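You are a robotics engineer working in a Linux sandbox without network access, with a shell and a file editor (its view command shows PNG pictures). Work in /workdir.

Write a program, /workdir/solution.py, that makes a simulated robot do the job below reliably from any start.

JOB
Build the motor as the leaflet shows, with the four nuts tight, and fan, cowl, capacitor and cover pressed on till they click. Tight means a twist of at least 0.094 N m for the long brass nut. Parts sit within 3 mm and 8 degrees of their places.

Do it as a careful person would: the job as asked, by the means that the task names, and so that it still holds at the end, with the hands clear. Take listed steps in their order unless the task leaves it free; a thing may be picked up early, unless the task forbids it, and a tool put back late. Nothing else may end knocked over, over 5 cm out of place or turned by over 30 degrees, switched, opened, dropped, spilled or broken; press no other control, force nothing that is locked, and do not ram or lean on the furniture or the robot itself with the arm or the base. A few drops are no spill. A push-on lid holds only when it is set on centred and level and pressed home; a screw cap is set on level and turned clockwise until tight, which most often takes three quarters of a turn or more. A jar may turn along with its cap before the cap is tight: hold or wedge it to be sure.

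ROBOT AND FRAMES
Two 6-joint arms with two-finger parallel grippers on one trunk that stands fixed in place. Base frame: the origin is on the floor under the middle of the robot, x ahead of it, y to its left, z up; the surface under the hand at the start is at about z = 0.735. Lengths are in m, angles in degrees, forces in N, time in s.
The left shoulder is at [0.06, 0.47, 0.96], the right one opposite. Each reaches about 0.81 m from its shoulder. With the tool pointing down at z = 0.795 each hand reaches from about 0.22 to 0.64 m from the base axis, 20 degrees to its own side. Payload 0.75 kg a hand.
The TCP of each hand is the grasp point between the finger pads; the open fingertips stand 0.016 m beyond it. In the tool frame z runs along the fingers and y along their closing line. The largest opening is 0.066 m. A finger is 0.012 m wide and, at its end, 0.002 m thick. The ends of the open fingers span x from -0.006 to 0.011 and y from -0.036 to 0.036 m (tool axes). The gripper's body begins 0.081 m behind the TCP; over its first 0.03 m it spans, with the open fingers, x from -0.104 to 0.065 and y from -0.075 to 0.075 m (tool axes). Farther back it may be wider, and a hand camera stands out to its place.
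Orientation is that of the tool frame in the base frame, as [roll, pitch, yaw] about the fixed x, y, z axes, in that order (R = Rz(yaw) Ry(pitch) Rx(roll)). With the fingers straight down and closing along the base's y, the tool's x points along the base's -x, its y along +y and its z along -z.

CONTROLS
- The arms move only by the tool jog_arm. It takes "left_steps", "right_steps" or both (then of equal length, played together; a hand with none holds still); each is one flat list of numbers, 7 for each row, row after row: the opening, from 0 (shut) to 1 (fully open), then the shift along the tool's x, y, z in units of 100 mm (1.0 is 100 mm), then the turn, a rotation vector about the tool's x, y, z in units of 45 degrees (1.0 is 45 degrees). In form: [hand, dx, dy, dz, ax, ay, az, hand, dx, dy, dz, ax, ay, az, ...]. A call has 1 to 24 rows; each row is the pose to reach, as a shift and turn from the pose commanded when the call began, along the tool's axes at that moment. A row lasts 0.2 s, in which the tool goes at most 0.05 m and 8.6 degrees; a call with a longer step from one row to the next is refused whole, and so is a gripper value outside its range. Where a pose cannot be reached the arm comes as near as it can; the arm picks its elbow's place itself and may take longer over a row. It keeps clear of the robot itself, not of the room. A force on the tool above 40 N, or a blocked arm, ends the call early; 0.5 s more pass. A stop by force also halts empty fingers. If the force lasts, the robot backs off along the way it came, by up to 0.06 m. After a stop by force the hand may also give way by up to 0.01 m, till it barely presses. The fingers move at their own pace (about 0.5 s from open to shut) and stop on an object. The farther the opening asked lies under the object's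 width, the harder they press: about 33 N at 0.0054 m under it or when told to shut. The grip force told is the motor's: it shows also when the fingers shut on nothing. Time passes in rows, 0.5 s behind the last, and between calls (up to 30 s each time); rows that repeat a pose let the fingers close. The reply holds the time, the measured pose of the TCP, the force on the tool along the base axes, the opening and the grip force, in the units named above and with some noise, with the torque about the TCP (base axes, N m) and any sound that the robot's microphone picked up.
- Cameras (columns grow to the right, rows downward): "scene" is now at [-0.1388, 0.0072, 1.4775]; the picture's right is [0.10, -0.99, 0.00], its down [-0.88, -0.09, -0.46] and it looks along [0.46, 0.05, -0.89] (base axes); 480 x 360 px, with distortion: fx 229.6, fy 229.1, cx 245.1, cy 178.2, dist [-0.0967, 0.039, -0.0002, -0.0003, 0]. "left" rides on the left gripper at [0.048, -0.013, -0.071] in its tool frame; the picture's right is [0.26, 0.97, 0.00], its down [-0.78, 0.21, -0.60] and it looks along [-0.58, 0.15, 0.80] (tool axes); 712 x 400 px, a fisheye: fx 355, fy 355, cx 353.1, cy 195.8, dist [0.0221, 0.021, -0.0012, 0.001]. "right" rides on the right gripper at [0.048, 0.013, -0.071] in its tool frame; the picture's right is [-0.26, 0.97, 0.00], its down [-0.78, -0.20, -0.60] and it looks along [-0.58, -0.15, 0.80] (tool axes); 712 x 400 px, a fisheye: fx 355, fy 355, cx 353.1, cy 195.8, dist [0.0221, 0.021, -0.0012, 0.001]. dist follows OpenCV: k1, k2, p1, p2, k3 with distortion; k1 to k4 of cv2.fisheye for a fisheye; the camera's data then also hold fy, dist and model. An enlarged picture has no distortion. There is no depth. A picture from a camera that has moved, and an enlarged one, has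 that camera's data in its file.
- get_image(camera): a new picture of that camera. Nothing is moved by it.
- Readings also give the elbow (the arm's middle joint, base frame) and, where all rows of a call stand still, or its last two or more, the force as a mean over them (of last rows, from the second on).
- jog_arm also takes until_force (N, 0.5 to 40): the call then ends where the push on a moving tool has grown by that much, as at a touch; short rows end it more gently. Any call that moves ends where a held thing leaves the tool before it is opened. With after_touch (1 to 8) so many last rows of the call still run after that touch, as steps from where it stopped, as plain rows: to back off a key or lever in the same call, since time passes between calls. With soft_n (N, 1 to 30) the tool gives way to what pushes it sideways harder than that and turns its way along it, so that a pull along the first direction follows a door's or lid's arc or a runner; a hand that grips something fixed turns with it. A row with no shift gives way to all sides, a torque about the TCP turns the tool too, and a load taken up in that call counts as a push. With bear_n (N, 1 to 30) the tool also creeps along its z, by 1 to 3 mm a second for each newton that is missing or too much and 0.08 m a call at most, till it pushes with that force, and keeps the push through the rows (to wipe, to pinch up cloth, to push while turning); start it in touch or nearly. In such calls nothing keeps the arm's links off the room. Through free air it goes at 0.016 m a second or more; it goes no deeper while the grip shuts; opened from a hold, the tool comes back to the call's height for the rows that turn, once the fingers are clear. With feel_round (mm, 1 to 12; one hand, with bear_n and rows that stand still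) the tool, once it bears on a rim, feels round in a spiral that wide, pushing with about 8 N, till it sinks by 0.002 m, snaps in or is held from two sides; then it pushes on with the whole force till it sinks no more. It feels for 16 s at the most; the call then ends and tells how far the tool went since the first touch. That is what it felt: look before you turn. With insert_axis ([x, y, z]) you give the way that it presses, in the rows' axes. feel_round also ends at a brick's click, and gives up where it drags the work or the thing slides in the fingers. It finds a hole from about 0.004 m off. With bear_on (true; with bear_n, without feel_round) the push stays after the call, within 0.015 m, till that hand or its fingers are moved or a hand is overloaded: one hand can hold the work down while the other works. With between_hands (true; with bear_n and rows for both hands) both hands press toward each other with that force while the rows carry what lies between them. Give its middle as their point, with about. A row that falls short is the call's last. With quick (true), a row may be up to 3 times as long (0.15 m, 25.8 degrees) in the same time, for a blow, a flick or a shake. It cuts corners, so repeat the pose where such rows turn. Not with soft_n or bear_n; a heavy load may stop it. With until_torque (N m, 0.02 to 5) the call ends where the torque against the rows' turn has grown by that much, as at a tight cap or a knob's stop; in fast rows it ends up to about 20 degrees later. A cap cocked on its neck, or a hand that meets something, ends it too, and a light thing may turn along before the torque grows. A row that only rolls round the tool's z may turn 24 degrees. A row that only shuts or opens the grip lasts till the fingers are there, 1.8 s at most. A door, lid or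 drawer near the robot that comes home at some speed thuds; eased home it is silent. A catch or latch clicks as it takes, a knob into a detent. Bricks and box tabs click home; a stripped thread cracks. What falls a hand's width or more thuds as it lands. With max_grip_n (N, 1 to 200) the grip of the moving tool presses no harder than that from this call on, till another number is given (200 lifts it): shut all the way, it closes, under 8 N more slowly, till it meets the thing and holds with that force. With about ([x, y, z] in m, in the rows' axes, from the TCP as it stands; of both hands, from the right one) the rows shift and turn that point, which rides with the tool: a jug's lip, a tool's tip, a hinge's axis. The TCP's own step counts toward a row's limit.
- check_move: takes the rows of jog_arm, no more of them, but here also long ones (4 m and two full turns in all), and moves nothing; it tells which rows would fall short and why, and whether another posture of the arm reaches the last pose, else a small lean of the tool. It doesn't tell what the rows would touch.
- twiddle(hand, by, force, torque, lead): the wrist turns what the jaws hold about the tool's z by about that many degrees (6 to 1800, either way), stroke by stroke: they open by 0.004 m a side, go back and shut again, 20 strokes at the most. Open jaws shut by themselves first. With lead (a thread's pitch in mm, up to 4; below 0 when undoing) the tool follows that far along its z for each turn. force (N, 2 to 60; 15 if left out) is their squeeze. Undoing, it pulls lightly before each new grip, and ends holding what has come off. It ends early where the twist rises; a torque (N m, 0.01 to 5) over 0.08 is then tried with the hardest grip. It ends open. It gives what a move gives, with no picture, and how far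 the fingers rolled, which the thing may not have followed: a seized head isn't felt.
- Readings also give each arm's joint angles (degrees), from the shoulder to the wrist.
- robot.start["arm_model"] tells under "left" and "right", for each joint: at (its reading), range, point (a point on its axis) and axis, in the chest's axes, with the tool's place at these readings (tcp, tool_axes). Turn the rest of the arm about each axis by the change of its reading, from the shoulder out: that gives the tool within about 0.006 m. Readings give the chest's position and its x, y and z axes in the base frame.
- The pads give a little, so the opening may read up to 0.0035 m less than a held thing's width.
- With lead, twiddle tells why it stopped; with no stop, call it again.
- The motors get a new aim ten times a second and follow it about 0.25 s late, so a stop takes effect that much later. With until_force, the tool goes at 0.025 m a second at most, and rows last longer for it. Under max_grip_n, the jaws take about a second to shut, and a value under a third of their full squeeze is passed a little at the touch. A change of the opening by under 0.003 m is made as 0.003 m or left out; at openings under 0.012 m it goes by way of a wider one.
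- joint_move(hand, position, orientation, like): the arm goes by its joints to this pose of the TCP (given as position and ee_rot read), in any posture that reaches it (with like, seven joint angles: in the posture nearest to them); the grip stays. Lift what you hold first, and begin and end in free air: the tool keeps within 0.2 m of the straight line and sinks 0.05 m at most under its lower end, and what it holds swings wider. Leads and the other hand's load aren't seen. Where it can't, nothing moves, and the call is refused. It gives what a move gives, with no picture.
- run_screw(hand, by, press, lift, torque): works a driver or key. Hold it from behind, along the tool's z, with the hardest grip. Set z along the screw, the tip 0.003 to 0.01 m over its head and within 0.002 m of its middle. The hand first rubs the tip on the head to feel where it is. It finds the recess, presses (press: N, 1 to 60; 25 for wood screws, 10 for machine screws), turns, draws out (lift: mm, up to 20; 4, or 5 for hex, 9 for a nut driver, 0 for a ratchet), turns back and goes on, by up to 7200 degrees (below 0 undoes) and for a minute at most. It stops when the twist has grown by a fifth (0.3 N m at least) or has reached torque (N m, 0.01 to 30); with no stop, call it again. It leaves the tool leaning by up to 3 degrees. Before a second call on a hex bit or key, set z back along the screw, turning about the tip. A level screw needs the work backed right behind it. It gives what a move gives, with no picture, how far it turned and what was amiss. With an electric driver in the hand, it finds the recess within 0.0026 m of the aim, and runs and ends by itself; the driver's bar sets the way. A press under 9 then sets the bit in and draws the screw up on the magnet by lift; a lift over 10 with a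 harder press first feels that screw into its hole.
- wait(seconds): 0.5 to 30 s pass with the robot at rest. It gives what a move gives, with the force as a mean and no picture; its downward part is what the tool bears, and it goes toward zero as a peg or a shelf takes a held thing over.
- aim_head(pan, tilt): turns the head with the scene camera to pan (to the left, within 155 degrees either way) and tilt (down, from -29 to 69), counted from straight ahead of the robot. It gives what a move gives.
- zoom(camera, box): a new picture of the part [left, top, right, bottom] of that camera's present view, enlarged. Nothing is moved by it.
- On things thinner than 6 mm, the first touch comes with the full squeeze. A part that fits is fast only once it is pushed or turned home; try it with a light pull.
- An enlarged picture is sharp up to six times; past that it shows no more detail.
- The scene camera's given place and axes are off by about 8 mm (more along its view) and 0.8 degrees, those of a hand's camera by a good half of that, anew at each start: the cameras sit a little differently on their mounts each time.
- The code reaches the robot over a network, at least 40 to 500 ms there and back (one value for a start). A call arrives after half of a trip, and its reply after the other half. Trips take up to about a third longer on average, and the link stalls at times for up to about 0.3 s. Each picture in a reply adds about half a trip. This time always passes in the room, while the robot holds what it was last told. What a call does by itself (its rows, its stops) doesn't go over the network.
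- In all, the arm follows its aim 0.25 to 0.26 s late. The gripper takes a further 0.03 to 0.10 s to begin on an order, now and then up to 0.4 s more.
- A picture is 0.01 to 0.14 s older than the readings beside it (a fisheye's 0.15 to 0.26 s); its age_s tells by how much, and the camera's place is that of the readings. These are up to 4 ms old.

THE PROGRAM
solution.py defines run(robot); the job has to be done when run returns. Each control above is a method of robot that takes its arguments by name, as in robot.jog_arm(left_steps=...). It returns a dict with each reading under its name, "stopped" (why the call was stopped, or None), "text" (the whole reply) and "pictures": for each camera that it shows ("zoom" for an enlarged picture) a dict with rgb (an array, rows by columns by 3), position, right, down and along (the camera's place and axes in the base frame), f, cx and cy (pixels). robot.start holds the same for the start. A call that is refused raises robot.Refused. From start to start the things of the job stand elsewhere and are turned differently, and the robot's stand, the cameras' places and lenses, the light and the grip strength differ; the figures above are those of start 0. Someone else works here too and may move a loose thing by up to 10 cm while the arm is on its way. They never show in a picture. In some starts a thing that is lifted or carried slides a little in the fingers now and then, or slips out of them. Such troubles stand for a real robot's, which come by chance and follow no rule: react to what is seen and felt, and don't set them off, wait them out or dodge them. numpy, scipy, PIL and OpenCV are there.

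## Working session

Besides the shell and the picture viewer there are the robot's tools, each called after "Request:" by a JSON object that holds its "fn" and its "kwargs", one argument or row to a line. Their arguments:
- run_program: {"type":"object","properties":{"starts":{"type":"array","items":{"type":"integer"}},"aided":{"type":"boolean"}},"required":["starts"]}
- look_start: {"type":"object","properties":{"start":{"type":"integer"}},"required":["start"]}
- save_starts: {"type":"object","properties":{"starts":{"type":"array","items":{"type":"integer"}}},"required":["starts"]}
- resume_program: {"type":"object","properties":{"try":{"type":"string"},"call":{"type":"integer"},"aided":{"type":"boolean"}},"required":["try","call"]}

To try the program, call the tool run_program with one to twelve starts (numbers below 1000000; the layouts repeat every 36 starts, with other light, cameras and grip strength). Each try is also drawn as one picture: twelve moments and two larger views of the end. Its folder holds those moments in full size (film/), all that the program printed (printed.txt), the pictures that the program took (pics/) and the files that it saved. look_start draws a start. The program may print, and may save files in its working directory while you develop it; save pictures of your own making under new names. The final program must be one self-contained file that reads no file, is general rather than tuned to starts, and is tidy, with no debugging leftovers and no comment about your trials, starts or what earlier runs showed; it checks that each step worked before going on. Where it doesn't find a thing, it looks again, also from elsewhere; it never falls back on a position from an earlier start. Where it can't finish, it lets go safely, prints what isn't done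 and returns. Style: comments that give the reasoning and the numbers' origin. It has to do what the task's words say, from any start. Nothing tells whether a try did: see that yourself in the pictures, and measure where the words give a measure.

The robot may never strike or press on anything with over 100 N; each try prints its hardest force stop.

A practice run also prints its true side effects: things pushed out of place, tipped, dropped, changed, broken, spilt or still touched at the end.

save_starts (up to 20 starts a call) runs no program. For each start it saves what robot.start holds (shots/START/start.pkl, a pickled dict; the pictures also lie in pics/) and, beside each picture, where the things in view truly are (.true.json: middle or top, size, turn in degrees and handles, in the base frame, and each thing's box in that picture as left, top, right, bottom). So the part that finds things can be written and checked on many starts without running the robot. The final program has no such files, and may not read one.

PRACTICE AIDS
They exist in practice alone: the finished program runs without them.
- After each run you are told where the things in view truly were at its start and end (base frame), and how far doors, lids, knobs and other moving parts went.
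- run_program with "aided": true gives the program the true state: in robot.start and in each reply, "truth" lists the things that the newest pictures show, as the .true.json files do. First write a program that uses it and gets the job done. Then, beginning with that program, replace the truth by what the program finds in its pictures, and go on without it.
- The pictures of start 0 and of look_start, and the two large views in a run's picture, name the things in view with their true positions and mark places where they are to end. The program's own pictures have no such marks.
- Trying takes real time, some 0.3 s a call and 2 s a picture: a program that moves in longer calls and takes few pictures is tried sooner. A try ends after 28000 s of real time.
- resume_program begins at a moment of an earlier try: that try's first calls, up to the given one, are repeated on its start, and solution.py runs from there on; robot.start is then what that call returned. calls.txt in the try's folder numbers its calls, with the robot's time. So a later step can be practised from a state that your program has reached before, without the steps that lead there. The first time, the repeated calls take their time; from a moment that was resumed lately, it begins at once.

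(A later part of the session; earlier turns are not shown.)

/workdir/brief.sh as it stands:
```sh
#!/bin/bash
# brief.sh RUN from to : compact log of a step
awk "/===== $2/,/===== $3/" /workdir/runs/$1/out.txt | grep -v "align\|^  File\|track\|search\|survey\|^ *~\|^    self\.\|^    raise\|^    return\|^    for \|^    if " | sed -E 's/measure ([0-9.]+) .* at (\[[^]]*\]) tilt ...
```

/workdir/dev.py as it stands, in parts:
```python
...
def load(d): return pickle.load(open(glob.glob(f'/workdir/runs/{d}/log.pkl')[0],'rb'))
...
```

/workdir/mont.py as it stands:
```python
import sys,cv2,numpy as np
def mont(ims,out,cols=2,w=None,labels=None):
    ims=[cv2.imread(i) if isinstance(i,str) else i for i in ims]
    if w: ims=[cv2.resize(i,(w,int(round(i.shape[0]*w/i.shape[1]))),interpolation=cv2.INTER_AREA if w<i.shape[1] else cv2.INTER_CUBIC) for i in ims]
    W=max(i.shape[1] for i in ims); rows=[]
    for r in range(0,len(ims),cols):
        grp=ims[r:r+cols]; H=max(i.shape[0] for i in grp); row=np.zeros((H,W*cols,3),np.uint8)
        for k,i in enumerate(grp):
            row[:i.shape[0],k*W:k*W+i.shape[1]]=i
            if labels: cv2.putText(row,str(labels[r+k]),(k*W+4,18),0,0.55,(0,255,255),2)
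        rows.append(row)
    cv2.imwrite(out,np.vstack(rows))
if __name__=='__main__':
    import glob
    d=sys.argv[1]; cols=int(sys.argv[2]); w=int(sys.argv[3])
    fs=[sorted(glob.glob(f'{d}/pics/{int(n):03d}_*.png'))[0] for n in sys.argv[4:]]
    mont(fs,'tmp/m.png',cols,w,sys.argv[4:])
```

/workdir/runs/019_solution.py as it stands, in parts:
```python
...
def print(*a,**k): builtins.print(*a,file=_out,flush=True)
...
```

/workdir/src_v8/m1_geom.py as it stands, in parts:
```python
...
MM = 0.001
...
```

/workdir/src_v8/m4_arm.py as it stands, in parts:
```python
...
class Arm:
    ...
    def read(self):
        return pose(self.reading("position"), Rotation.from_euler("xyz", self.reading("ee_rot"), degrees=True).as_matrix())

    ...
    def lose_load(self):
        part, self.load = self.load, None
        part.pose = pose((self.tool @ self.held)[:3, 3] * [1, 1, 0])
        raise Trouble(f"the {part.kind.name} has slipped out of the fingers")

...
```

```bash
cd /workdir && cat mock.py; cat src/m1_geom.py; sed -n 235,310p src/m4_arm.py | tail -42
```

```text
"""python3 mock.py LAYOUT...: the whole job against an ideal kinematic robot with perfect sight (checks flow and planning only)"""
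from dev import *
import builtins,traceback,io,os
src=open('devlog.py').read(); exec(src[src.index('def describe'):])
KK={k.name:k for k in KIT}; VERB=os.environ.get('V')
log0=load2('017_start0')[0]; START=log0[0][2]
class Mock:
    class Refused(Exception): pass
    def __init__(s,M,L):
        s.M=M; s.t=0; s.calls=0; s.pics=0; s.cmd={k:rest_joints(k) for k in SHOULDER}; s.q=dict(s.cmd); s.w={k:.066 for k in SHOULDER}; s.block=0; s.fz=0; s.heard=None; s.arms={}; s.rise=0
        s.start=s.reply(); s.start['pictures']={k:{**p,'rgb':np.zeros((400,712,3),np.uint8)} for k,p in START['pictures'].items()}; s.minapart=(1,0)
    def note(s,*a,**k): pass
    def reply(s):
        r={'stopped':None,'text':'','time_s':s.t}
        for k in SHOULDER:
            T=forward(k,s.q[k]); r.update({k+'_position':T[:3,3].tolist(),k+'_ee_rot':Rotation.from_matrix(T[:3,:3]).as_euler('xyz',degrees=True).tolist(),k+'_gripper_width':s.w[k],k+'_contact_force':[0,0,s.fz],k+'_ft_torque':[0,0,0],k+'_finger_force':0,k+'_joint angles':[0]*7})
        if s.heard: r['heard']=s.heard; s.heard=None
        s.calls+=1; s.t+=.3; return r
    def settle(s,k):
        a=s.arms.get(k); c=s.cmd[k]+(a.sag(s.q[k]) if a else 0); c=s.cmd[k]+(a.sag(c) if a else 0); s.q[k]=np.clip(s.q[k],c-Arm.PLAY,c+Arm.PLAY)
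    def joint_move(s,hand,position,orientation,like): s.cmd[hand]=joints_for(hand,pose(position,Rotation.from_euler('xyz',orientation,degrees=True).as_matrix())); s.settle(hand); s.t+=2; return s.reply()
    def wait(s,seconds): s.t+=seconds; return s.reply()
    def jog_arm(s,**k):
        side='left' if 'left_steps' in k else 'right'; rows=np.reshape(k[side+'_steps'],(-1,7)); T0=forward(side,s.cmd[side]); assert len(rows)<=24; last=np.zeros(7)
        for r in rows:
            assert np.linalg.norm(r[1:4]-last[1:4])<=.5 and np.linalg.norm(rot_vector(rot(r[4:]*45*DEG)@rot(last[4:]*45*DEG).T))<8.6*DEG; last=r
            s.cmd[side]=joints_for(side,T0@nudged(np.eye(4),np.r_[r[1:4]*.1,r[4:]*45*DEG])); s.settle(side); w=max(r[0]*.066,s.block if r[0]==0 else 0); s.t+=.2+(.6 if abs(w-s.w[side])>.002 else 0); s.w[side]=w
            if len(s.arms)==2: s.minapart=min(s.minapart,(apart(*[arm_balls(a,s.q[a.side]) for a in s.arms.values()]),s.t))
        if s.rise and 'max_grip_n' not in k and rows[-1][0]==0: s.w[side]+=.001
        s.t+=.5; return s.reply()
def job(n):
    seed,n=divmod(n,100); rng=np.random.default_rng(seed*100+n); M,L=pickle.load(open(f'tmp/lay{n}.pkl','rb')); R=Mock(M,L); G=vars(sys.modules['dev']); G['describe']=describe; out=[]
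    G['print']=(builtins.print if VERB else lambda *a,**k: out.append(' '.join(map(str,a))))
    class H:
        def __init__(s,link): s.stand=pose(-M)
        def views(s): R.t+=3; return []
    def cal(arm,stand):
        arm.geometry=Geometry(arm.side,stand); R.arms[arm.side]=arm; R.t+=30
        if seed: arm.geometry._set(np.r_[rng.normal(0,1.8*DEG,6),np.zeros(12)])
        arm.eye=arm.given_eye=inverse(tr(arm.side,START))@arm.lens.given
    class S:
        def __init__(s,b,views): s.b=b
        def run(s,believed,enough):
            if not hasattr(s.b,'ever'): s.b.ever=[Part(KK[k],T) for k,T in L]; believed=s.b.ever
            s.b.parts+=[p for p in believed if p in s.b.ever]; return []
    class V:
        def __init__(s,arm): s.tool=arm.tool; s.camera=arm.tool@arm.eye; s.blockers=[]; R.pics+=1; R.t+=.5
        def outline(s,*a): return [[0]*99]
    G.update(Head=H,calibrate=cal,Search=S,fit=lambda items,T,*a,**k:(T,.9),seek=lambda v,sh,g,*a,**k:(g[0],.9)); Arm.look=lambda s,*a: V(s)
    class Mech(MechanicReal):
        nz={}
        def grip(s,plan,T,way): R.block=plan.grasp.width-.7*MM; super().grip(plan,T,way)
        def let_go(s,plan): R.block=0; R.rise=0; super().let_go(plan)
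        def stroke(s,plan,z,sinks,steps):
            g=plan.goal; R.block=12.2*MM; s.nz[g]=max(s.nz.get(g,127.7*MM)-LEAD,g.home); R.rise=s.nz[g]<=g.home; return super().stroke(plan,z,sinks,steps)
        def measure(s,part,views,doubt,guesses):
            if not part.fitted: return part.pose,.9
            g=[g for _,gs in s.steps for g in gs if g.part is part][0]
            z=s.nz.get(g,127.7*MM) if g.kind is NUT else g.home+(2.4*MM+g.slack*(g.kind is not SPRING) if (g.clicks or seed>1) and not getattr(g,'tamped',0) else 0)
            return g.pose(z,guesses[0][:3,:3]),.9
        def watch(s,arm,part,poses):
            super().watch(arm,part,poses)
            if len(s.eyes)<2: G['print']('no watcher',part.kind.name,arm.side)
        def tamp(s,g,w,f): g.tamped=1; R.click=g.clicks; super().tamp(g,w,f); R.click=0
    def bear(s,point,force):
        R.fz=force; R.heard='snap' if force>17 and getattr(R,'click',0) else None; s.drive([s.aim]*4)
    Arm.bear=bear; G['Mechanic']=Mech
    def leaf(site): Mech.steps=leafletReal(site); return list(Mech.steps)
    G['leaflet']=leaf; t0=time.time()
    try: run(R)
    except Exception: out.append(traceback.format_exc())
    builtins.print('==',seed,n,M[:2],'sim %.0f s, calls %d, pics %d, cpu %.0f, arms apart %.0f at %.0f'%(R.t,R.calls,R.pics,time.time()-t0,R.minapart[0]/MM,R.minapart[1]))
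    last=''
    for l in out:
        w=l.split(); key=' '.join(w[2:]) if w[0] in('plan','touch') else ''
        if w[0] in('plan','touch','carry'):
            if (float(w[w.index('cost')+1])>8 or 'spot' in l) and key!=last: builtins.print(l)
            last=key
        elif not l.startswith(' ') and w[0] not in('nut',) and 'missing []' not in l: builtins.print(l[:1500])
MechanicReal,leafletReal=Mechanic,leaflet
for n in map(int,sys.argv[1:]): job(n)
import copy
import itertools
import re

import cv2
import numpy as np
from scipy.spatial.distance import cdist
from scipy.spatial.transform import Rotation

MM = 0.001
DEG = np.pi / 180
UP = np.array([0.0, 0.0, 1.0])


# ---------------------------------------------------------------- poses

def rot_x(a):
    c, s = np.cos(a), np.sin(a)
    return np.array([[1, 0, 0], [0, c, -s], [0, s, c]])


def rot_y(a):
    c, s = np.cos(a), np.sin(a)
    return np.array([[c, 0, s], [0, 1, 0], [-s, 0, c]])


def rot_z(a):
    c, s = np.cos(a), np.sin(a)
    return np.array([[c, -s, 0], [s, c, 0], [0, 0, 1]])


def rot(vector):
    return cv2.Rodrigues(np.asarray(vector, float))[0]


def rot_vector(R):
    return Rotation.from_matrix(R).as_rotvec()


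def unit(v):
    v = np.asarray(v, float)
    return v / np.maximum(np.linalg.norm(v, axis=-1, keepdims=True), 1e-12)


def wrap(angle, period=2 * np.pi):
    return (angle + period / 2) % period - period / 2


def pose(p=(0, 0, 0), R=None):
    T = np.eye(4)
    T[:3, 3] = p
    if R is not None:
        T[:3, :3] = R
    return T


def inverse(T):
    return pose(-T[:3, :3].T @ T[:3, 3], T[:3, :3].T)


def apply(T, points):
    return np.asarray(points, float) @ T[:3, :3].T + T[:3, 3]


def shifted(T, by):
    return pose(T[:3, 3] + by, T[:3, :3])


def nudged(T, step):
    """T shifted by step[:3] and turned about its own origin by step[3:], both in the outer axes."""
    return pose(T[:3, 3] + step[:3], rot(step[3:]) @ T[:3, :3])


def difference(A, B):
    """The step that nudges B into A."""
    return np.r_[A[:3, 3] - B[:3, 3], rot_vector(A[:3, :3] @ B[:3, :3].T)]


def blend(A, B, share):
    return nudged(A, share * difference(B, A))


def tilt_of(T):
    return np.arccos(np.clip(T[2, 2], -1, 1))


def yaw_of(T):
    return np.arctan2(T[1, 0] - T[0, 1], T[0, 0] + T[1, 1])


def tool_axes(heading, lean, over=False):
    """The tool leaning from straight down toward `heading`, its closing line level.

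    With `over` it is rolled by half a turn, so that the hand camera looks from above.
    """
    return rot_z(heading) @ rot_y(np.pi - lean) @ rot_z(np.pi * over)


# ---------------------------------------------------------------- the arm's kinematics
# Lengths as robot.start["arm_model"] gives them. The upper arm has a sideways offset, hence CRANK.

UPPER_ARM, FOREARM, WRIST_TO_TCP, CRANK = 0.30585, 0.300, 0.1997, 11.227 * DEG
SHOULDER = {"left": np.array([0.06, 0.47, 0.96]), "right": np.array([0.06, -0.47, 0.96])}


def forward(side, q):
    upper, fore = q[1] + CRANK, q[1] + q[2]
    wrist = SHOULDER[side] + rot_z(q[0]) @ [UPPER_ARM * np.sin(upper) + FOREARM * np.sin(fore), 0,
                                            UPPER_ARM * np.cos(upper) + FOREARM * np.cos(fore)]
    R = rot_z(q[0]) @ rot_y(fore) @ rot_z(q[3]) @ rot_y(q[4]) @ rot_z(q[5])
    return pose(wrist + WRIST_TO_TCP * R[:, 2], R)


def joints_for(side, T, beyond=0.0):
    """The elbow-up joint angles for a tool pose, or None where the arm is too short (by more than `beyond`)."""
    w = T[:3, 3] - WRIST_TO_TCP * T[:3, 2] - SHOULDER[side]
    if np.linalg.norm(w) > UPPER_ARM + FOREARM + beyond:
        return None
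    c = np.clip((w @ w - UPPER_ARM ** 2 - FOREARM ** 2) / (2 * UPPER_ARM * FOREARM), -1, 1)
    bend, waist = np.arccos(c), np.arctan2(w[1], w[0])
    upper = np.arctan2(np.hypot(w[0], w[1]), w[2]) - np.arctan2(FOREARM * np.sin(bend), UPPER_ARM + FOREARM * c)
    M = (rot_z(waist) @ rot_y(upper + bend)).T @ T[:3, :3]
    return np.array([waist, upper - CRANK, bend + CRANK, np.arctan2(M[1, 2], M[0, 2]),
                     np.arccos(np.clip(M[2, 2], -1, 1)), np.arctan2(M[2, 1], -M[2, 0])])


def jacobian(side, q):
    T = forward(side, q)
    return np.column_stack([difference(forward(side, q + d), T) / 1e-5 for d in 1e-5 * np.eye(6)])
        self.drive([self.aim], [float(np.clip(width / self.JAWS, 0, 1))], **options)

    def look(self, at=None, size=0.05):
        """A picture from the hand camera: all of it, or an enlarged square of `size` metres about a point."""
        box = None
        if at is not None:
            lens, (height, width) = self.lens, self.lens.rgb.shape[:2]
            lens.camera = self.tool @ self.eye
            half = float(np.clip(size * lens.pixels_per_metre(at) / 2, width / 12, height / 2 - 1))
            middle = np.clip(lens.project(at)[0], half, [width - half, height - half])
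            box = [*(middle - half), *(middle + half)]
        view = View(self.link.picture(self.side, box))
        view.q = joints_for(self.side, view.given @ inverse(self.given_eye), np.inf)
        view.tool = self.geometry.tool(view.q)
        view.camera = view.tool @ self.eye
        view.blockers = [(hand_solids(self.width), view.tool)]
        return view

    def find_fingers(self):
        """Measure how the camera sits on the hand, from the fingers' outlines at two openings; returns whether they showed."""
        self.link.call("wait", seconds=0.5)
        items = []
        for width in (self.JAWS, 0.6 * self.JAWS):
            self.set_jaws(width)
            self.link.call("wait", seconds=0.5)
            view = View(self.link.picture(self.side, [180, 40, 530, 390]))
            view.camera = self.given_eye = inverse(self.read) @ view.given
            items.append((view, fingers(self.width)))
        self.set_jaws(self.JAWS)
        for view, _ in items:
            view.camera = self.given_eye
        guesses = [pose(self.given_eye[:3, 2] * depth * MM) for depth in range(-12, 13, 2)]
        T, _ = seek(*items[0], guesses, 12 * MM, 0.5 * MM, level=False)
        T, agree = fit(items, T, np.repeat([10 * MM, 0.4 * DEG], 3), np.array([2, 1.5, 1, 0.6, 0.4, 0.4]) * MM, np.eye(4))
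        self.eye = inverse(T) @ self.given_eye
        return agree > 0.7


def eased(rows):
    """Shares of a way for each of so many rows: a slow start and a slow end."""
    t = np.arange(1, rows + 1) / rows
    return t - 0.3 * np.sin(2 * np.pi * t) / (2 * np.pi) - 0.25 * np.sin(4 * np.pi * t) / (4 * np.pi)
```

```bash
cd /workdir && for r in 018 019 020 022; do for d in runs/${r}_start*; do echo "$d: $(grep -h 't=[0-9]* [a-z]\|FAILED' $d/printed.txt | sed 's/^ *//; s/ out of the fingers//; s/the //g' | tr '\n' ';' | cut -c1-260)"; done; done | sed 's/runs\///'
```

```text
018_start0: t=1021 nut is not where it was;t=1447 fan has slipped;t=1628 fan has not stayed in its place;t=1682 fan has slipped;t=1741 fan has slipped;FAILED fan Trouble('fan has slipped');
018_start1: t=396 bearing has slipped;t=1167 no clear way for left hand;t=1167 no clear way for left hand;t=1343 fan has slipped;t=1382 fan has slipped;t=1423 fan has slipped;t=1461 fan has slipped;FAILED fan Trouble('fan has slipped');FAILED cover TypeError("unsupported 
018_start10: t=372 rotor has shifted in fingers;t=993 no clear way for left hand;t=1005 no clear way for left hand;t=1019 no clear way for left hand;t=1176 fan has slipped;t=1221 fan has slipped;t=1265 fan has slipped;t=1309 fan has slipped;FAILED fan Trouble('fan has slip
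018_start12: t=1057 fan has slipped;t=1104 fan has slipped;t=1138 fan has slipped;t=1157 no fan is to be had;FAILED fan Trouble('no fan is to be had');t=1347 no clear way for right hand;t=1347 no clear way for right hand;
018_start13: t=392 bearing has slipped;t=509 no bearing is to be seen;t=559 bearing is not where it was;t=597 bearing is not where it was;FAILED upper bearing Trouble('bearing is not where it was');t=1031 nut is not where it was;t=1378 fan has slipped;t=1446 fan has slippe
018_start2: t=1379 nut has shifted in fingers;t=1386 nut has shifted in fingers;t=1648 fan has slipped;t=1706 fan has slipped;t=1753 fan has slipped;t=1807 fan has slipped;FAILED fan Trouble('fan has slipped');
018_start3: t=305 left arm was stopped: stopped in row 6 (left hand): arm was blocked; commanded pose is now measured one;t=1143 fan has slipped;t=1187 fan has slipped;t=1241 fan has slipped;t=1284 fan has slipped;FAILED fan Trouble('fan has slipped');t=1510 cover is stuc
018_start4: t=230 out of left arm's reach;t=230 out of left arm's reach;t=235 out of left arm's reach;t=235 out of left arm's reach;FAILED stator Trouble("out of left arm's reach");t=235 out of left arm's reach;t=235 out of left arm's reach;t=235 out of left arm's reach;t
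018_start5: t=1167 fan has slipped;t=1214 fan has slipped;t=1262 fan has slipped;t=1308 fan has slipped;FAILED fan Trouble('fan has slipped');t=1549 cover is stuck short of its place;t=1666 cover is stuck short of its place;t=1843 cover is stuck short of its place;
018_start6: t=286 stator has shifted in fingers;t=485 top end shield is not where it was;t=1235 fan has slipped;t=1372 fan has not stayed in its place;t=1410 fan has slipped;t=1448 fan has slipped;FAILED fan Trouble('fan has slipped');t=1647 cover is stuck short of its pl
018_start7: t=1265 no nut is to be had;t=1318 no nut is to be had;t=1370 no nut is to be had;t=1428 no nut is to be had;FAILED nuts Trouble('no nut is to be had');t=1560 fan has slipped;t=1617 fan has slipped;t=1648 no fan is to be had;t=1672 no fan is to be had;FAILED fa
018_start8: t=301 rotor has slipped;t=797 washer has slipped;t=1200 fan has slipped;t=1242 fan has slipped;t=1277 fan has slipped;t=1296 no fan is to be had;FAILED fan Trouble('no fan is to be had');t=1324 cowl has shifted in fingers;
019_start11: t=262 no bearing is to be seen;t=363 no bearing is to be seen;t=462 no bearing is to be seen;t=570 no bearing is to be seen;FAILED lower bearing Trouble('no bearing is to be seen');t=1217 bearing has not stayed in its place;t=1636 top end shield has shifted in
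019_start17: t=304 top end shield has slipped;t=442 fingers missed bearing;t=555 no bearing is to be seen;t=683 fingers missed bearing;FAILED lower bearing Trouble('fingers missed bearing');t=708 stator has slipped;t=1153 rotor has not stayed in its place;t=1374 no rotor i
019_start18: t=244 no bearing is to be seen;t=392 fingers missed bearing;t=472 no bearing is to be seen;t=671 bearing is stuck short of its place;FAILED lower bearing Trouble('bearing is stuck short of its place');t=819 rotor has shifted in fingers;t=894 rotor has shifted 
019_start36: t=409 no bearing is to be seen;t=519 left arm was stopped: out of reach;t=530 left arm was stopped: out of reach;t=541 left arm was stopped: out of reach;FAILED upper bearing Trouble('left arm was stopped: out of reach');t=996 right arm was stopped: stopped in
019_start37: t=3129 capacitor is stuck short of its place;t=3159 fingers missed capacitor;t=3255 capacitor has not stayed in its place;t=3266 capacitor is not where it was;FAILED capacitor Trouble('capacitor is not where it was');
019_start38: t=219 no bearing is to be seen;t=336 fingers missed bearing;t=402 no bearing is to be seen;t=468 no bearing is to be seen;FAILED lower bearing Trouble('no bearing is to be seen');t=1340 washer has not stayed in its place;t=1454 fingers missed washer;t=1574 fin
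019_start39: t=432 no bearing is to be seen;t=1601 nut is not where it was;t=1684 nut is not where it was;t=1791 nut is not where it was;t=1875 nut is not where it was;FAILED nuts Trouble('nut is not where it was');t=1881 no slinger ring is to be seen;t=1968 no slinger rin
019_start40: t=228 fingers missed bearing;t=299 no bearing is to be seen;t=605 fingers missed bearing;t=684 no bearing is to be seen;t=748 no bearing is to be seen;t=814 no bearing is to be seen;FAILED upper bearing Trouble('no bearing is to be seen');t=916 washer has shif
019_start41: t=364 fingers missed bearing;t=518 bearing is not where it was;t=671 fingers missed bearing;t=854 fingers missed bearing;FAILED lower bearing Trouble('fingers missed bearing');t=1291 no bearing is to be seen;t=1529 something is in right hand's way;t=1820 beari
019_start42: t=374 stator has shifted in fingers;t=391 something is in left hand's way;t=400 stator has slipped;t=500 no stator is to be had;FAILED stator Trouble('no stator is to be had');
019_start43: t=255 no bearing is to be seen;t=348 no bearing is to be seen;t=418 no bearing is to be seen;t=512 no bearing is to be seen;FAILED lower bearing Trouble('no bearing is to be seen');t=522 stator is not where it was;t=1288 bearing has not stayed in its place;t=1
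019_start9: t=215 no bearing is to be seen;t=381 fingers missed bearing;t=728 no bearing is to be seen;t=859 fingers missed bearing;t=960 no bearing is to be seen;t=1080 no bearing is to be seen;FAILED upper bearing Trouble('no bearing is to be seen');t=1475 washer has no
020_start20: t=1814 no nut is to be had;t=1828 no nut is to be had;t=1843 no nut is to be had;t=1856 no nut is to be had;t=1870 no nut is to be had;FAILED nuts Trouble('no nut is to be had');
020_start21: t=2190 no nut is to be had;t=2211 no nut is to be had;t=2230 no nut is to be had;t=2249 no nut is to be had;t=2268 no nut is to be had;FAILED nuts Trouble('no nut is to be had');
020_start22: t=236 bearing has shifted in fingers;
020_start23: t=266 bearing has shifted in fingers;t=296 something is in left hand's way;t=2240 no nut is to be had;t=2266 no nut is to be had;t=2290 no nut is to be had;t=2315 no nut is to be had;t=2340 no nut is to be had;FAILED nuts Trouble('no nut is to be had');
020_start24: 
020_start25: t=229 bearing has shifted in fingers;
020_start26: t=348 stator is not where it was;t=434 rotor is not where it was;t=585 rotor is not where it was;t=738 no rotor is to be seen;
020_start27: t=343 stator has shifted in fingers;t=374 something is in left hand's way;t=1398 fingers missed nut;t=1475 fingers missed nut;t=1555 fingers missed nut;t=1717 fingers missed nut;t=1823 fingers missed nut;FAILED nuts Trouble('fingers missed nut');t=2006 cowl is
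020_start28: t=2060 fingers missed nut;t=2112 no nut is to be had;t=2192 no nut is to be had;t=2269 no nut is to be had;t=2359 no nut is to be had;FAILED nuts Trouble('no nut is to be had');t=2631 cowl has slipped;
020_start29: t=355 stator has slipped;t=880 washer has shifted in fingers;t=982 washer is not where it was;t=1076 no washer is to be seen;t=1188 no washer is to be seen;t=1297 no washer is to be seen;t=1408 no washer is to be seen;FAILED washers Trouble('no washer is to be
020_start30: 
020_start31: 
022_start32: t=616 washer has shifted in fingers;t=2498 fan has not stayed in its place;t=2561 no fan is to be seen;t=2652 no fan is to be seen;t=2741 no fan is to be seen;t=2820 no fan is to be seen;t=2895 no fan is to be seen;FAILED fan Trouble('no fan is to be seen');
022_start33: 
022_start34: 
022_start35: t=2788 capacitor does not go in;
022_start56: t=462 rotor has shifted in fingers;t=2884 cowl has slipped;
022_start57: t=385 bearing has slipped;t=2166 nut has shifted in fingers;t=2655 fan is not where it was;t=2675 fan is not where it was;t=2694 fan is not where it was;
022_start59: t=2061 nut has shifted in fingers;t=2065 nut has shifted in fingers;t=2626 fan has slipped;t=2885 cowl has shifted in fingers;
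022_start62: 
022_start63: t=271 bearing has shifted in fingers;t=364 stator has shifted in fingers;t=2725 cover has shifted in fingers;
022_start64: 
022_start65: t=461 something is in left hand's way;t=569 fingers missed bearing;t=619 fingers missed bearing;t=2835 cowl has shifted in fingers;
022_start74: t=2474 fan has not stayed in its place;t=2486 fan is not where it was;t=2571 no fan is to be seen;t=2660 no fan is to be seen;t=2755 no fan is to be seen;t=2846 no fan is to be seen;FAILED fan Trouble('no fan is to be seen');
```

```bash
cd /workdir && cat > tmp/x.py <<'E'
from dev import *
import re
for run in '018_start1 018_start13 018_start8 019_start17 019_start42 020_start28 020_start29 022_start56 022_start57 022_start59'.split():
    log,notes=load(run); txt=open(f'runs/{run}/printed.txt').read()
    for t,name in re.findall(r't=(\d+) the (.*) has slipped',txt):
        if run<'019' and name=='fan': continue
        i=min(range(1,len(log)),key=lambda i:abs(log[i][2].get('time_s',-1e9)-float(t)) if log[i][0]=='jog_arm' else 1e9)
        side='left' if 'left_steps' in log[i][1] else 'right'
        j=i
        while not (log[j][0]=='jog_arm' and 'max_grip_n' in log[j][1]): j-=1
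        print(run,name,'t',t,'gripped at t=%.0f'%log[j][2]['time_s'],np.array(log[j][2][side+'_position'])/MM)
        for k in range(max(j+1,i-2),i+1):
            r=log[k][2]
            if log[k][0]=='jog_arm' and side+'_steps' in log[k][1]: print('     ',r['time_s'],np.array(r[side+'_position'])/MM,r[side+'_gripper_width'],(r['stopped'] or '')[:22],r.get('heard'))
E
python3 - < tmp/x.py
```

```text
018_start1 bearing t 396 gripped at t=387 [373.  275.  775.8]
      390.7 [372.6 276.6 878.3] 0.0246  None
      393.2 [444.9 165.5 907.7] 0.0 stopped in row 6 (left thud
      395.6 [498.3  50.5 951. ] 0.0  None
018_start13 bearing t 392 gripped at t=386 [370.  224.2 776.8]
      390.7 [371.2 226.5 931.5] 0.0067 stopped in row 5 (left thud
      391.5 [372.2 225.4 936.4] 0.0  None
018_start8 rotor t 301 gripped at t=298 [453.8 311.9 873.4]
      300.2 [456.4 310.6 908.1] 0.0 stopped in row 7 (left None
      301.0 [456.5 310.3 910.3] 0.0  None
018_start8 washer t 797 gripped at t=788 [ 307.5 -293.5  771.9]
      796.0 [467.2 -33.2 915.7] 0.0 stopped in row 22 (rig None
      797.2 [474.6 -28.7 930.2] 0.0  None
019_start17 top end shield t 304 gripped at t=297 [614.8  53.6 778.5]
      300.8 [614.3  57.2 894.9] 0.052  None
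      303.7 [ 407.5 -126.6  891.1] 0.0 stopped in row 10 (lef None
019_start17 stator t 708 gripped at t=706 [593.5 348.4 826.8]
      707.7 [599.  346.6 867.9] 0.0 stopped in row 7 (left None
019_start17 capacitor t 2028 gripped at t=2014 [534.7 -88.9 805. ]
      2026.0 [320.3  -9.4 817.2] 0.019  None
      2027.1 [321.1  -9.9 833.2] 0.0 stopped in row 2 (righ None
      2027.9 [324.4  -7.  837.5] 0.0  None
019_start42 stator t 400 gripped at t=354 [654.8   7.2 810.4]
      393.8 [483.1   7.  952.8] 0.0584  None
      398.3 [ 387.5  412.6 1057. ] 0.0 stopped in row 17 (lef thud
      400.1 [ 339.5  470.3 1065. ] 0.0  None
020_start28 cowl t 2631 gripped at t=2623 [ 528.3 -391.1  785.9]
      2629.4 [ 526.8 -390.   945.8] 0.0355 stopped in row 5 (righ None
      2630.6 [ 528.7 -390.4  953.9] 0.0  None
020_start29 stator t 355 gripped at t=350 [621.9 109.7 817.2]
      351.4 [620.2 109.9 818.8] 0.0598  None
      354.2 [553.8 122.9 845.4] 0.0 stopped in row 8 (left None
      355.2 [548.7 126.  840. ] 0.0  None
022_start56 cowl t 2884 gripped at t=2879 [ 573.2 -131.6  788.9]
      2882.6 [ 572.2 -131.1  820. ] 0.0062 stopped in row 7 (righ None
      2883.7 [ 576.2 -128.5  828.2] 0.0  None
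022_start57 bearing t 385 gripped at t=376 [365.2 381.7 774.2]
      382.3 [470.3 249.4 865.8] 0.0 stopped in row 9 (left None
      385.3 [493.3  97.4 949.4] 0.0  None
022_start59 fan t 2626 gripped at t=2622 [ 408.4 -184.6  769.8]
      2625.1 [ 409.2 -184.   806. ] 0.0075 stopped in row 7 (righ None
      2625.9 [ 411.6 -181.5  809.2] 0.0  None
```

```bash
cd /workdir && for d in runs/02[02]_start*; do r=$(basename $d); echo "$r $(./brief.sh $r fan cowl 100 | tr '\n' '|' | sed -E 's/.*(carry fan [a-z]+ lean [0-9]+)[^|]*/\1/' | sed -E 's/\|touch.*(snap).*/ T-snap/; s/\|=====.*//; s/\|t=.*//; s/carry fan //' | awk -F'|' '{printf "%s", $1; for(i=(NF>6?NF-5:2);i<=NF;i++) printf "|%s", $i}' | cut -c1-330)"; done
```

```text
020_start20 right lean 5|m 0.5 [ -6.1 -0.1 171.7] 1.4|m 0.5 [ 0.0 0.1 146.4] 0.8|m 0.5 [ 0.0 0.1 146.4] 0.8|sink [ 0.3 0.2 140.8] s0.4 F-0.2 0.7 3.6|sink [ -0.7 -0.5 135.8] s-1.6 F1.0 0.6 1.6|m 0.6 [ 0.0 0.6 134.2] 0.3 T-snap
020_start21 left lean 50|m 0.6 [ -1.9 0.2 168.4] 0.6|m 0.6 [ -0.1 0.1 146.7] 1.2|sink [ 0.7 1.1 141.1 ] s0.3 F0.7 -0.3 1.5|sink [ 0.8 1.1 138.3] s0.8 F-0.3 -1.4 2.2|m 0.5 [ -0.2 0.7 134.0] 0.2 T-snap
020_start22 right lean 20|m 0.5 [ 2.7 -0.0 169.8 ] 0.3|m 0.5 [ 2.7 -0.0 169.8 ] 0.3|m 0.6 [ -0.2 -0.5 145.0] 0.3|sink [ 0.3 -0.0 140.4] s1.4 F0.1 1.6 1.0|sink [ 0.1 -0.4 135.4] s-2.0 F-1.2 -0.7 0.2|m 0.6 [ 0.1 0.2 133.9] 0.1 T-snap
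020_start23 right lean 20|m 0.5 [ -3.5 -2.5 172.6 ] 0.6|m 0.5 [ -3.5 -2.5 172.6 ] 0.5|m 0.6 [ -0.2 0.5 146.5] 0.1|sink [ 0.2 1.2 141.2] s0.6 F0.6 0.8 2.4|sink [ 0.8 1.3 140.5] s3.0 F0.6 -0.3 8.5|m 0.6 [ -0.3 -0.0 134.0] 0.1 T-snap
020_start24 right lean 30|m 0.5 [ -4.6 0.4 168.9] 0.3|m 0.6 [ -0.8 0.2 142.0] 0.7|m 0.6 [ -0.5 0.2 145.2 ] 0.1|sink [ -0.3 -0.1 140.9] s1.7 F0.4 0.1 2.2|sink [ -0.4 -0.1 136.2] s-1.3 F0.8 0.8 1.1|m 0.6 [ -0.4 0.8 134.0] 0.2 T-snap
020_start25 right lean 0|m 0.5 [ -3.6 -0.7 169.9] 1.0|m 0.5 [ -3.6 -0.7 169.9] 1.1|m 0.6 [ -0.1 0.2 146.3] 0.6|sink [ 0.0 0.5 140.7] s0.4 F1.0 0.5 1.6|sink [ -0.0 0.3 137.4] s-0.1 F1.6 0.8 1.2|m 0.6 [ -0.4 0.1 134.1] 0.3 T-snap
020_start26 right lean 20|m 0.6 [ -3.3 0.3 172.5] 0.2|m 0.6 [ -0.5 0.5 147.2] 0.1|sink [ 0.1 1.2 141.0] s-0.2 F-0.8 -2.1 3.2|sink [ -0.0 0.4 136.6] s-0.8 F-1.8 -0.8 1.1|m 0.6 [ -0.0 0.1 134.1] 0.0 T-snap
020_start27 right lean 10|m 0.5 [ -2.3 0.6 172.7] 1.4|m 0.5 [ -2.4 0.6 172.7] 1.4|m 0.6 [ 0.2 0.3 145.7] 0.6|sink [ 0.1 -0.0 140.4] s0.7 F0.5 0.7 1.5|sink [ 0.1 -0.0 136.9] s-0.5 F0.1 0.8 0.7|m 0.6 [ 0.3 -0. 134.1] 0.2 T-snap
020_start28 right lean 5|m 0.5 [ -0.7 1.9 175.2] 0.8|m 0.5 [ -0.7 1.9 175.2] 0.9|m 0.6 [ 0.4 0.5 145.9] 0.4|sink [ 1.0 0.7 141.0] s1.1 F-0.1 0.4 2.8|sink [ 1.2 1.5 140.7 ] s3.2 F1.6 0.8 7.9|m 0.6 [ -0.2 0.6 134.1 ] 0.1 T-snap
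020_start29 right lean 0|m 0.6 [ 3.8 0.0 171.9] 1.4|m 0.6 [ -0.1 -0.0 146.2] 0.1|sink [ 0. 0.1 140.4] s0.2 F2.1 1.2 3.3|sink [ 0.1 0.2 137.1] s-0.3 F0.3 0.4 1.0|m 0.6 [ 0.3 0.0 134.1 ] 0.3 T-snap
020_start30 right lean 40|m 0.4 [ -0.0 0.1 146.4] 0.3|m 0.4 [ -0.0 0.1 146.4] 0.3|sink [ -0.4 0.7 142.3] s1.9 F0.6 1.1 2.2|sink [ 0.4 1.5 142.1] s4.6 F-0.8 -0.9 5.2|sink [ 1. 1.8 141.8] s9.0 F-2.4 -3.8 11.0|m 0.6 [ 0.0 0.1 134.0] 0.1 T-snap
020_start31 left lean 25|m 0.5 [ -0.5 -1.2 170.2] 0.0|m 0.5 [ -0.5 -1.2 170.2] 0.0|m 0.6 [ -0.5 0.0 146.7] 0.1|sink [ -0.2 -0.2 141.2] s0.5 F-0.1 -0.6 2.1|sink [ -0.0 -0.3 136.8] s-0.7 F-0.1 -0.8 0.7|m 0.6 [ -0.4 -0.0 134.1] 0.1 T-snap
022_start32 right lean 10|m 0.5 [ 1.7 5.3 173.9] 0.0|m 0.6 [ -0.3 0.4 144.3] 1.3|sink [ 1.1 1.9 140.5] s2.2 F2.0 1.8 7.2|sink [ 1.5 1.9 139.4] s1.9 F3.8 2.1 9.6|sink [ 1.4 1.8 139.3] s3.8 F-1.6 -2.1 7.1|m 0.1 [ 0.1 0.0 133.1] 0.1
022_start33 right lean 20|m 0.5 [ 0.8 0.6 147.0] 0.2|m 0.5 [ 0.8 0.6 147.0] 0.2|m 0.6 [ -0.4 -0.5 147.0] 0.1|sink [ -0.1 -0.1 141.9] s0.8 F0.0 1.2 0.8|sink [ -0.4 -0.4 136.8] s-0.7 F0.6 1.8 1.4|m 0.6 [ 0.1 -0.5 134.1] 0.1 T-snap
022_start34 right lean 20|m 0.5 [ 0.4 0.5 146.2 ] 0.5|m 0.5 [ 0.4 0.5 146.2 ] 0.5|sink [ 1.7 1.1 141.8] s1.7 F1.3 1.8 4.0|sink [ 2.3 1.9 140.3] s2.9 F1.0 1.0 5.7|sink [ 2.2 1.9 138.5] s4.0 F1.6 0.9 7.1|m 0.3 [ -0.1 0.1 138.8] 6.0 T-snap
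022_start35 right lean 20|m 0.5 [ 0.1 -0.1 144.9] 1.1|m 0.5 [ 0.1 -0.1 144.9] 1.1|sink [ 1.8 1.0 141.1] s2.2 F0.2 0.4 4.6|sink [ 2.4 1.8 139.4] s1.9 F-0.3 2.1 4.8|sink [ 2.4 1.9 137.8] s2.3 F1.0 2.5 4.3|m 0.3 [ 0.1 -0.2 136.9] 4.3 T-snap
022_start56 right lean 5|m 0.5 [ -2.1 -3.0 168.7 ] 1.3|m 0.5 [ -2.1 -3.0 168.7 ] 1.3|m 0.6 [ 0.4 -0.1 145.3] 0.6|sink [ 0.5 -0.3 140.4] s1.1 F-0.5 0.6 0.5|sink [ 0.7 0.0 137.5] s0.1 F0.8 -0.3 0.5|m 0.6 [ -0.4 -0.5 133.9] 0.2 T-snap
022_start57 left lean 50|m 0.5 [ 0.1 -2.0 173.3] 1.1|m 0.5 [ 0.1 -2.0 173.3] 1.1|m 0.7 [ 0.4 -0.6 146.1] 0.9|sink [ 0.4 -0.0 139.9] s-0.2 F0.6 -0.3 1.3|sink [ 0.2 -0.0 137.1] s-0.4 F0.4 -1.6 2.2|m 0.6 [ -0.0 -0.1 134.0] 0.1 T-snap
022_start59 right lean 20|m 0.6 [ -2.7 1.3 172.9] 0.2|m 0.6 [ 0.5 0.0 145.5] 0.4|sink [ 1.4 0.8 141.6] s2.1 F0.4 0.7 1.6|sink [ 1.8 1.4 141.1] s3.6 F0.3 -0.4 8.6|m 0.3 [ 0.3 0.3 140.2] 2.7 T-snap
022_start62 right lean 20|m 0.5 [ -0.2 1.5 173.9] 2.0|m 0.4 [ -0.1 -0.3 147.3] 1.2|m 0.6 [ 0.1 -0.1 146.9] 0.1|sink [ 0.4 -0.5 140.5] s-0.4 F1.5 0.8 1.2|sink [ 0.1 -0.5 137.8] s0.4 F0.5 1.2 1.6|m 0.6 [ 0.0 0.0 134.2] 0.0 T-snap
022_start63 right lean 10|m 0.4 [ -0.9 3.3 173.3] 0.1|m 0.6 [ -0.2 0.7 146.4] 1.6|m 0.6 [ -0.2 0.7 146.4] 1.6|sink [ 0.0 0.8 140.7] s0.3 F0.6 0.8 3.1|sink [ 0.3 0.5 136.4] s-1.0 F-1.0 0.0 1.3|m 0.6 [ 0.3 0.1 134.1 ] 0.2 T-snap
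022_start64 right lean 5|m 0.6 [ 1.3 3.7 173.2] 1.1|m 0.6 [ -0.4 0.1 145.8] 0.2|sink [ -0.2 0.1 138.7] s-1.1 F1.5 0.3 0.6|sink [ -0.8 -0.2 136.3] s-0.4 F1.1 -0.2 0.8|m 0.5 [ 0.4 0.2 134.0] 0.4 T-snap
022_start65 right lean 0|m 0.6 [ 1.1 0.1 171.2] 1.7|m 0.5 [ 0.1 0.2 146.5] 1.6|m 0.5 [ 0.1 0.2 146.5] 1.6|sink [ 0.2 0.7 140.8] s0.3 F0.3 0.3 2.8|sink [ 0.6 0.2 137.7 ] s0.2 F1.2 0.5 1.1|m 0.6 [ 0.3 -0.2 134.1 ] 0.2 T-snap
022_start74 right lean 40|m 0.6 [ -0.4 3.4 174.8] 0.1|m 0.6 [ 1.0 0.4 146.7] 0.1|m 0.6 [ 0.4 0.3 146.3] 0.0|sink [ 0.2 1.0 140.8] s0.6 F0.1 0.1 1.9|sink [ 1.2 1.8 140.9] s3.4 F-1.4 0.1 8.7|m 0.3 [ 0.3 0.4 138.9] 4.5
```

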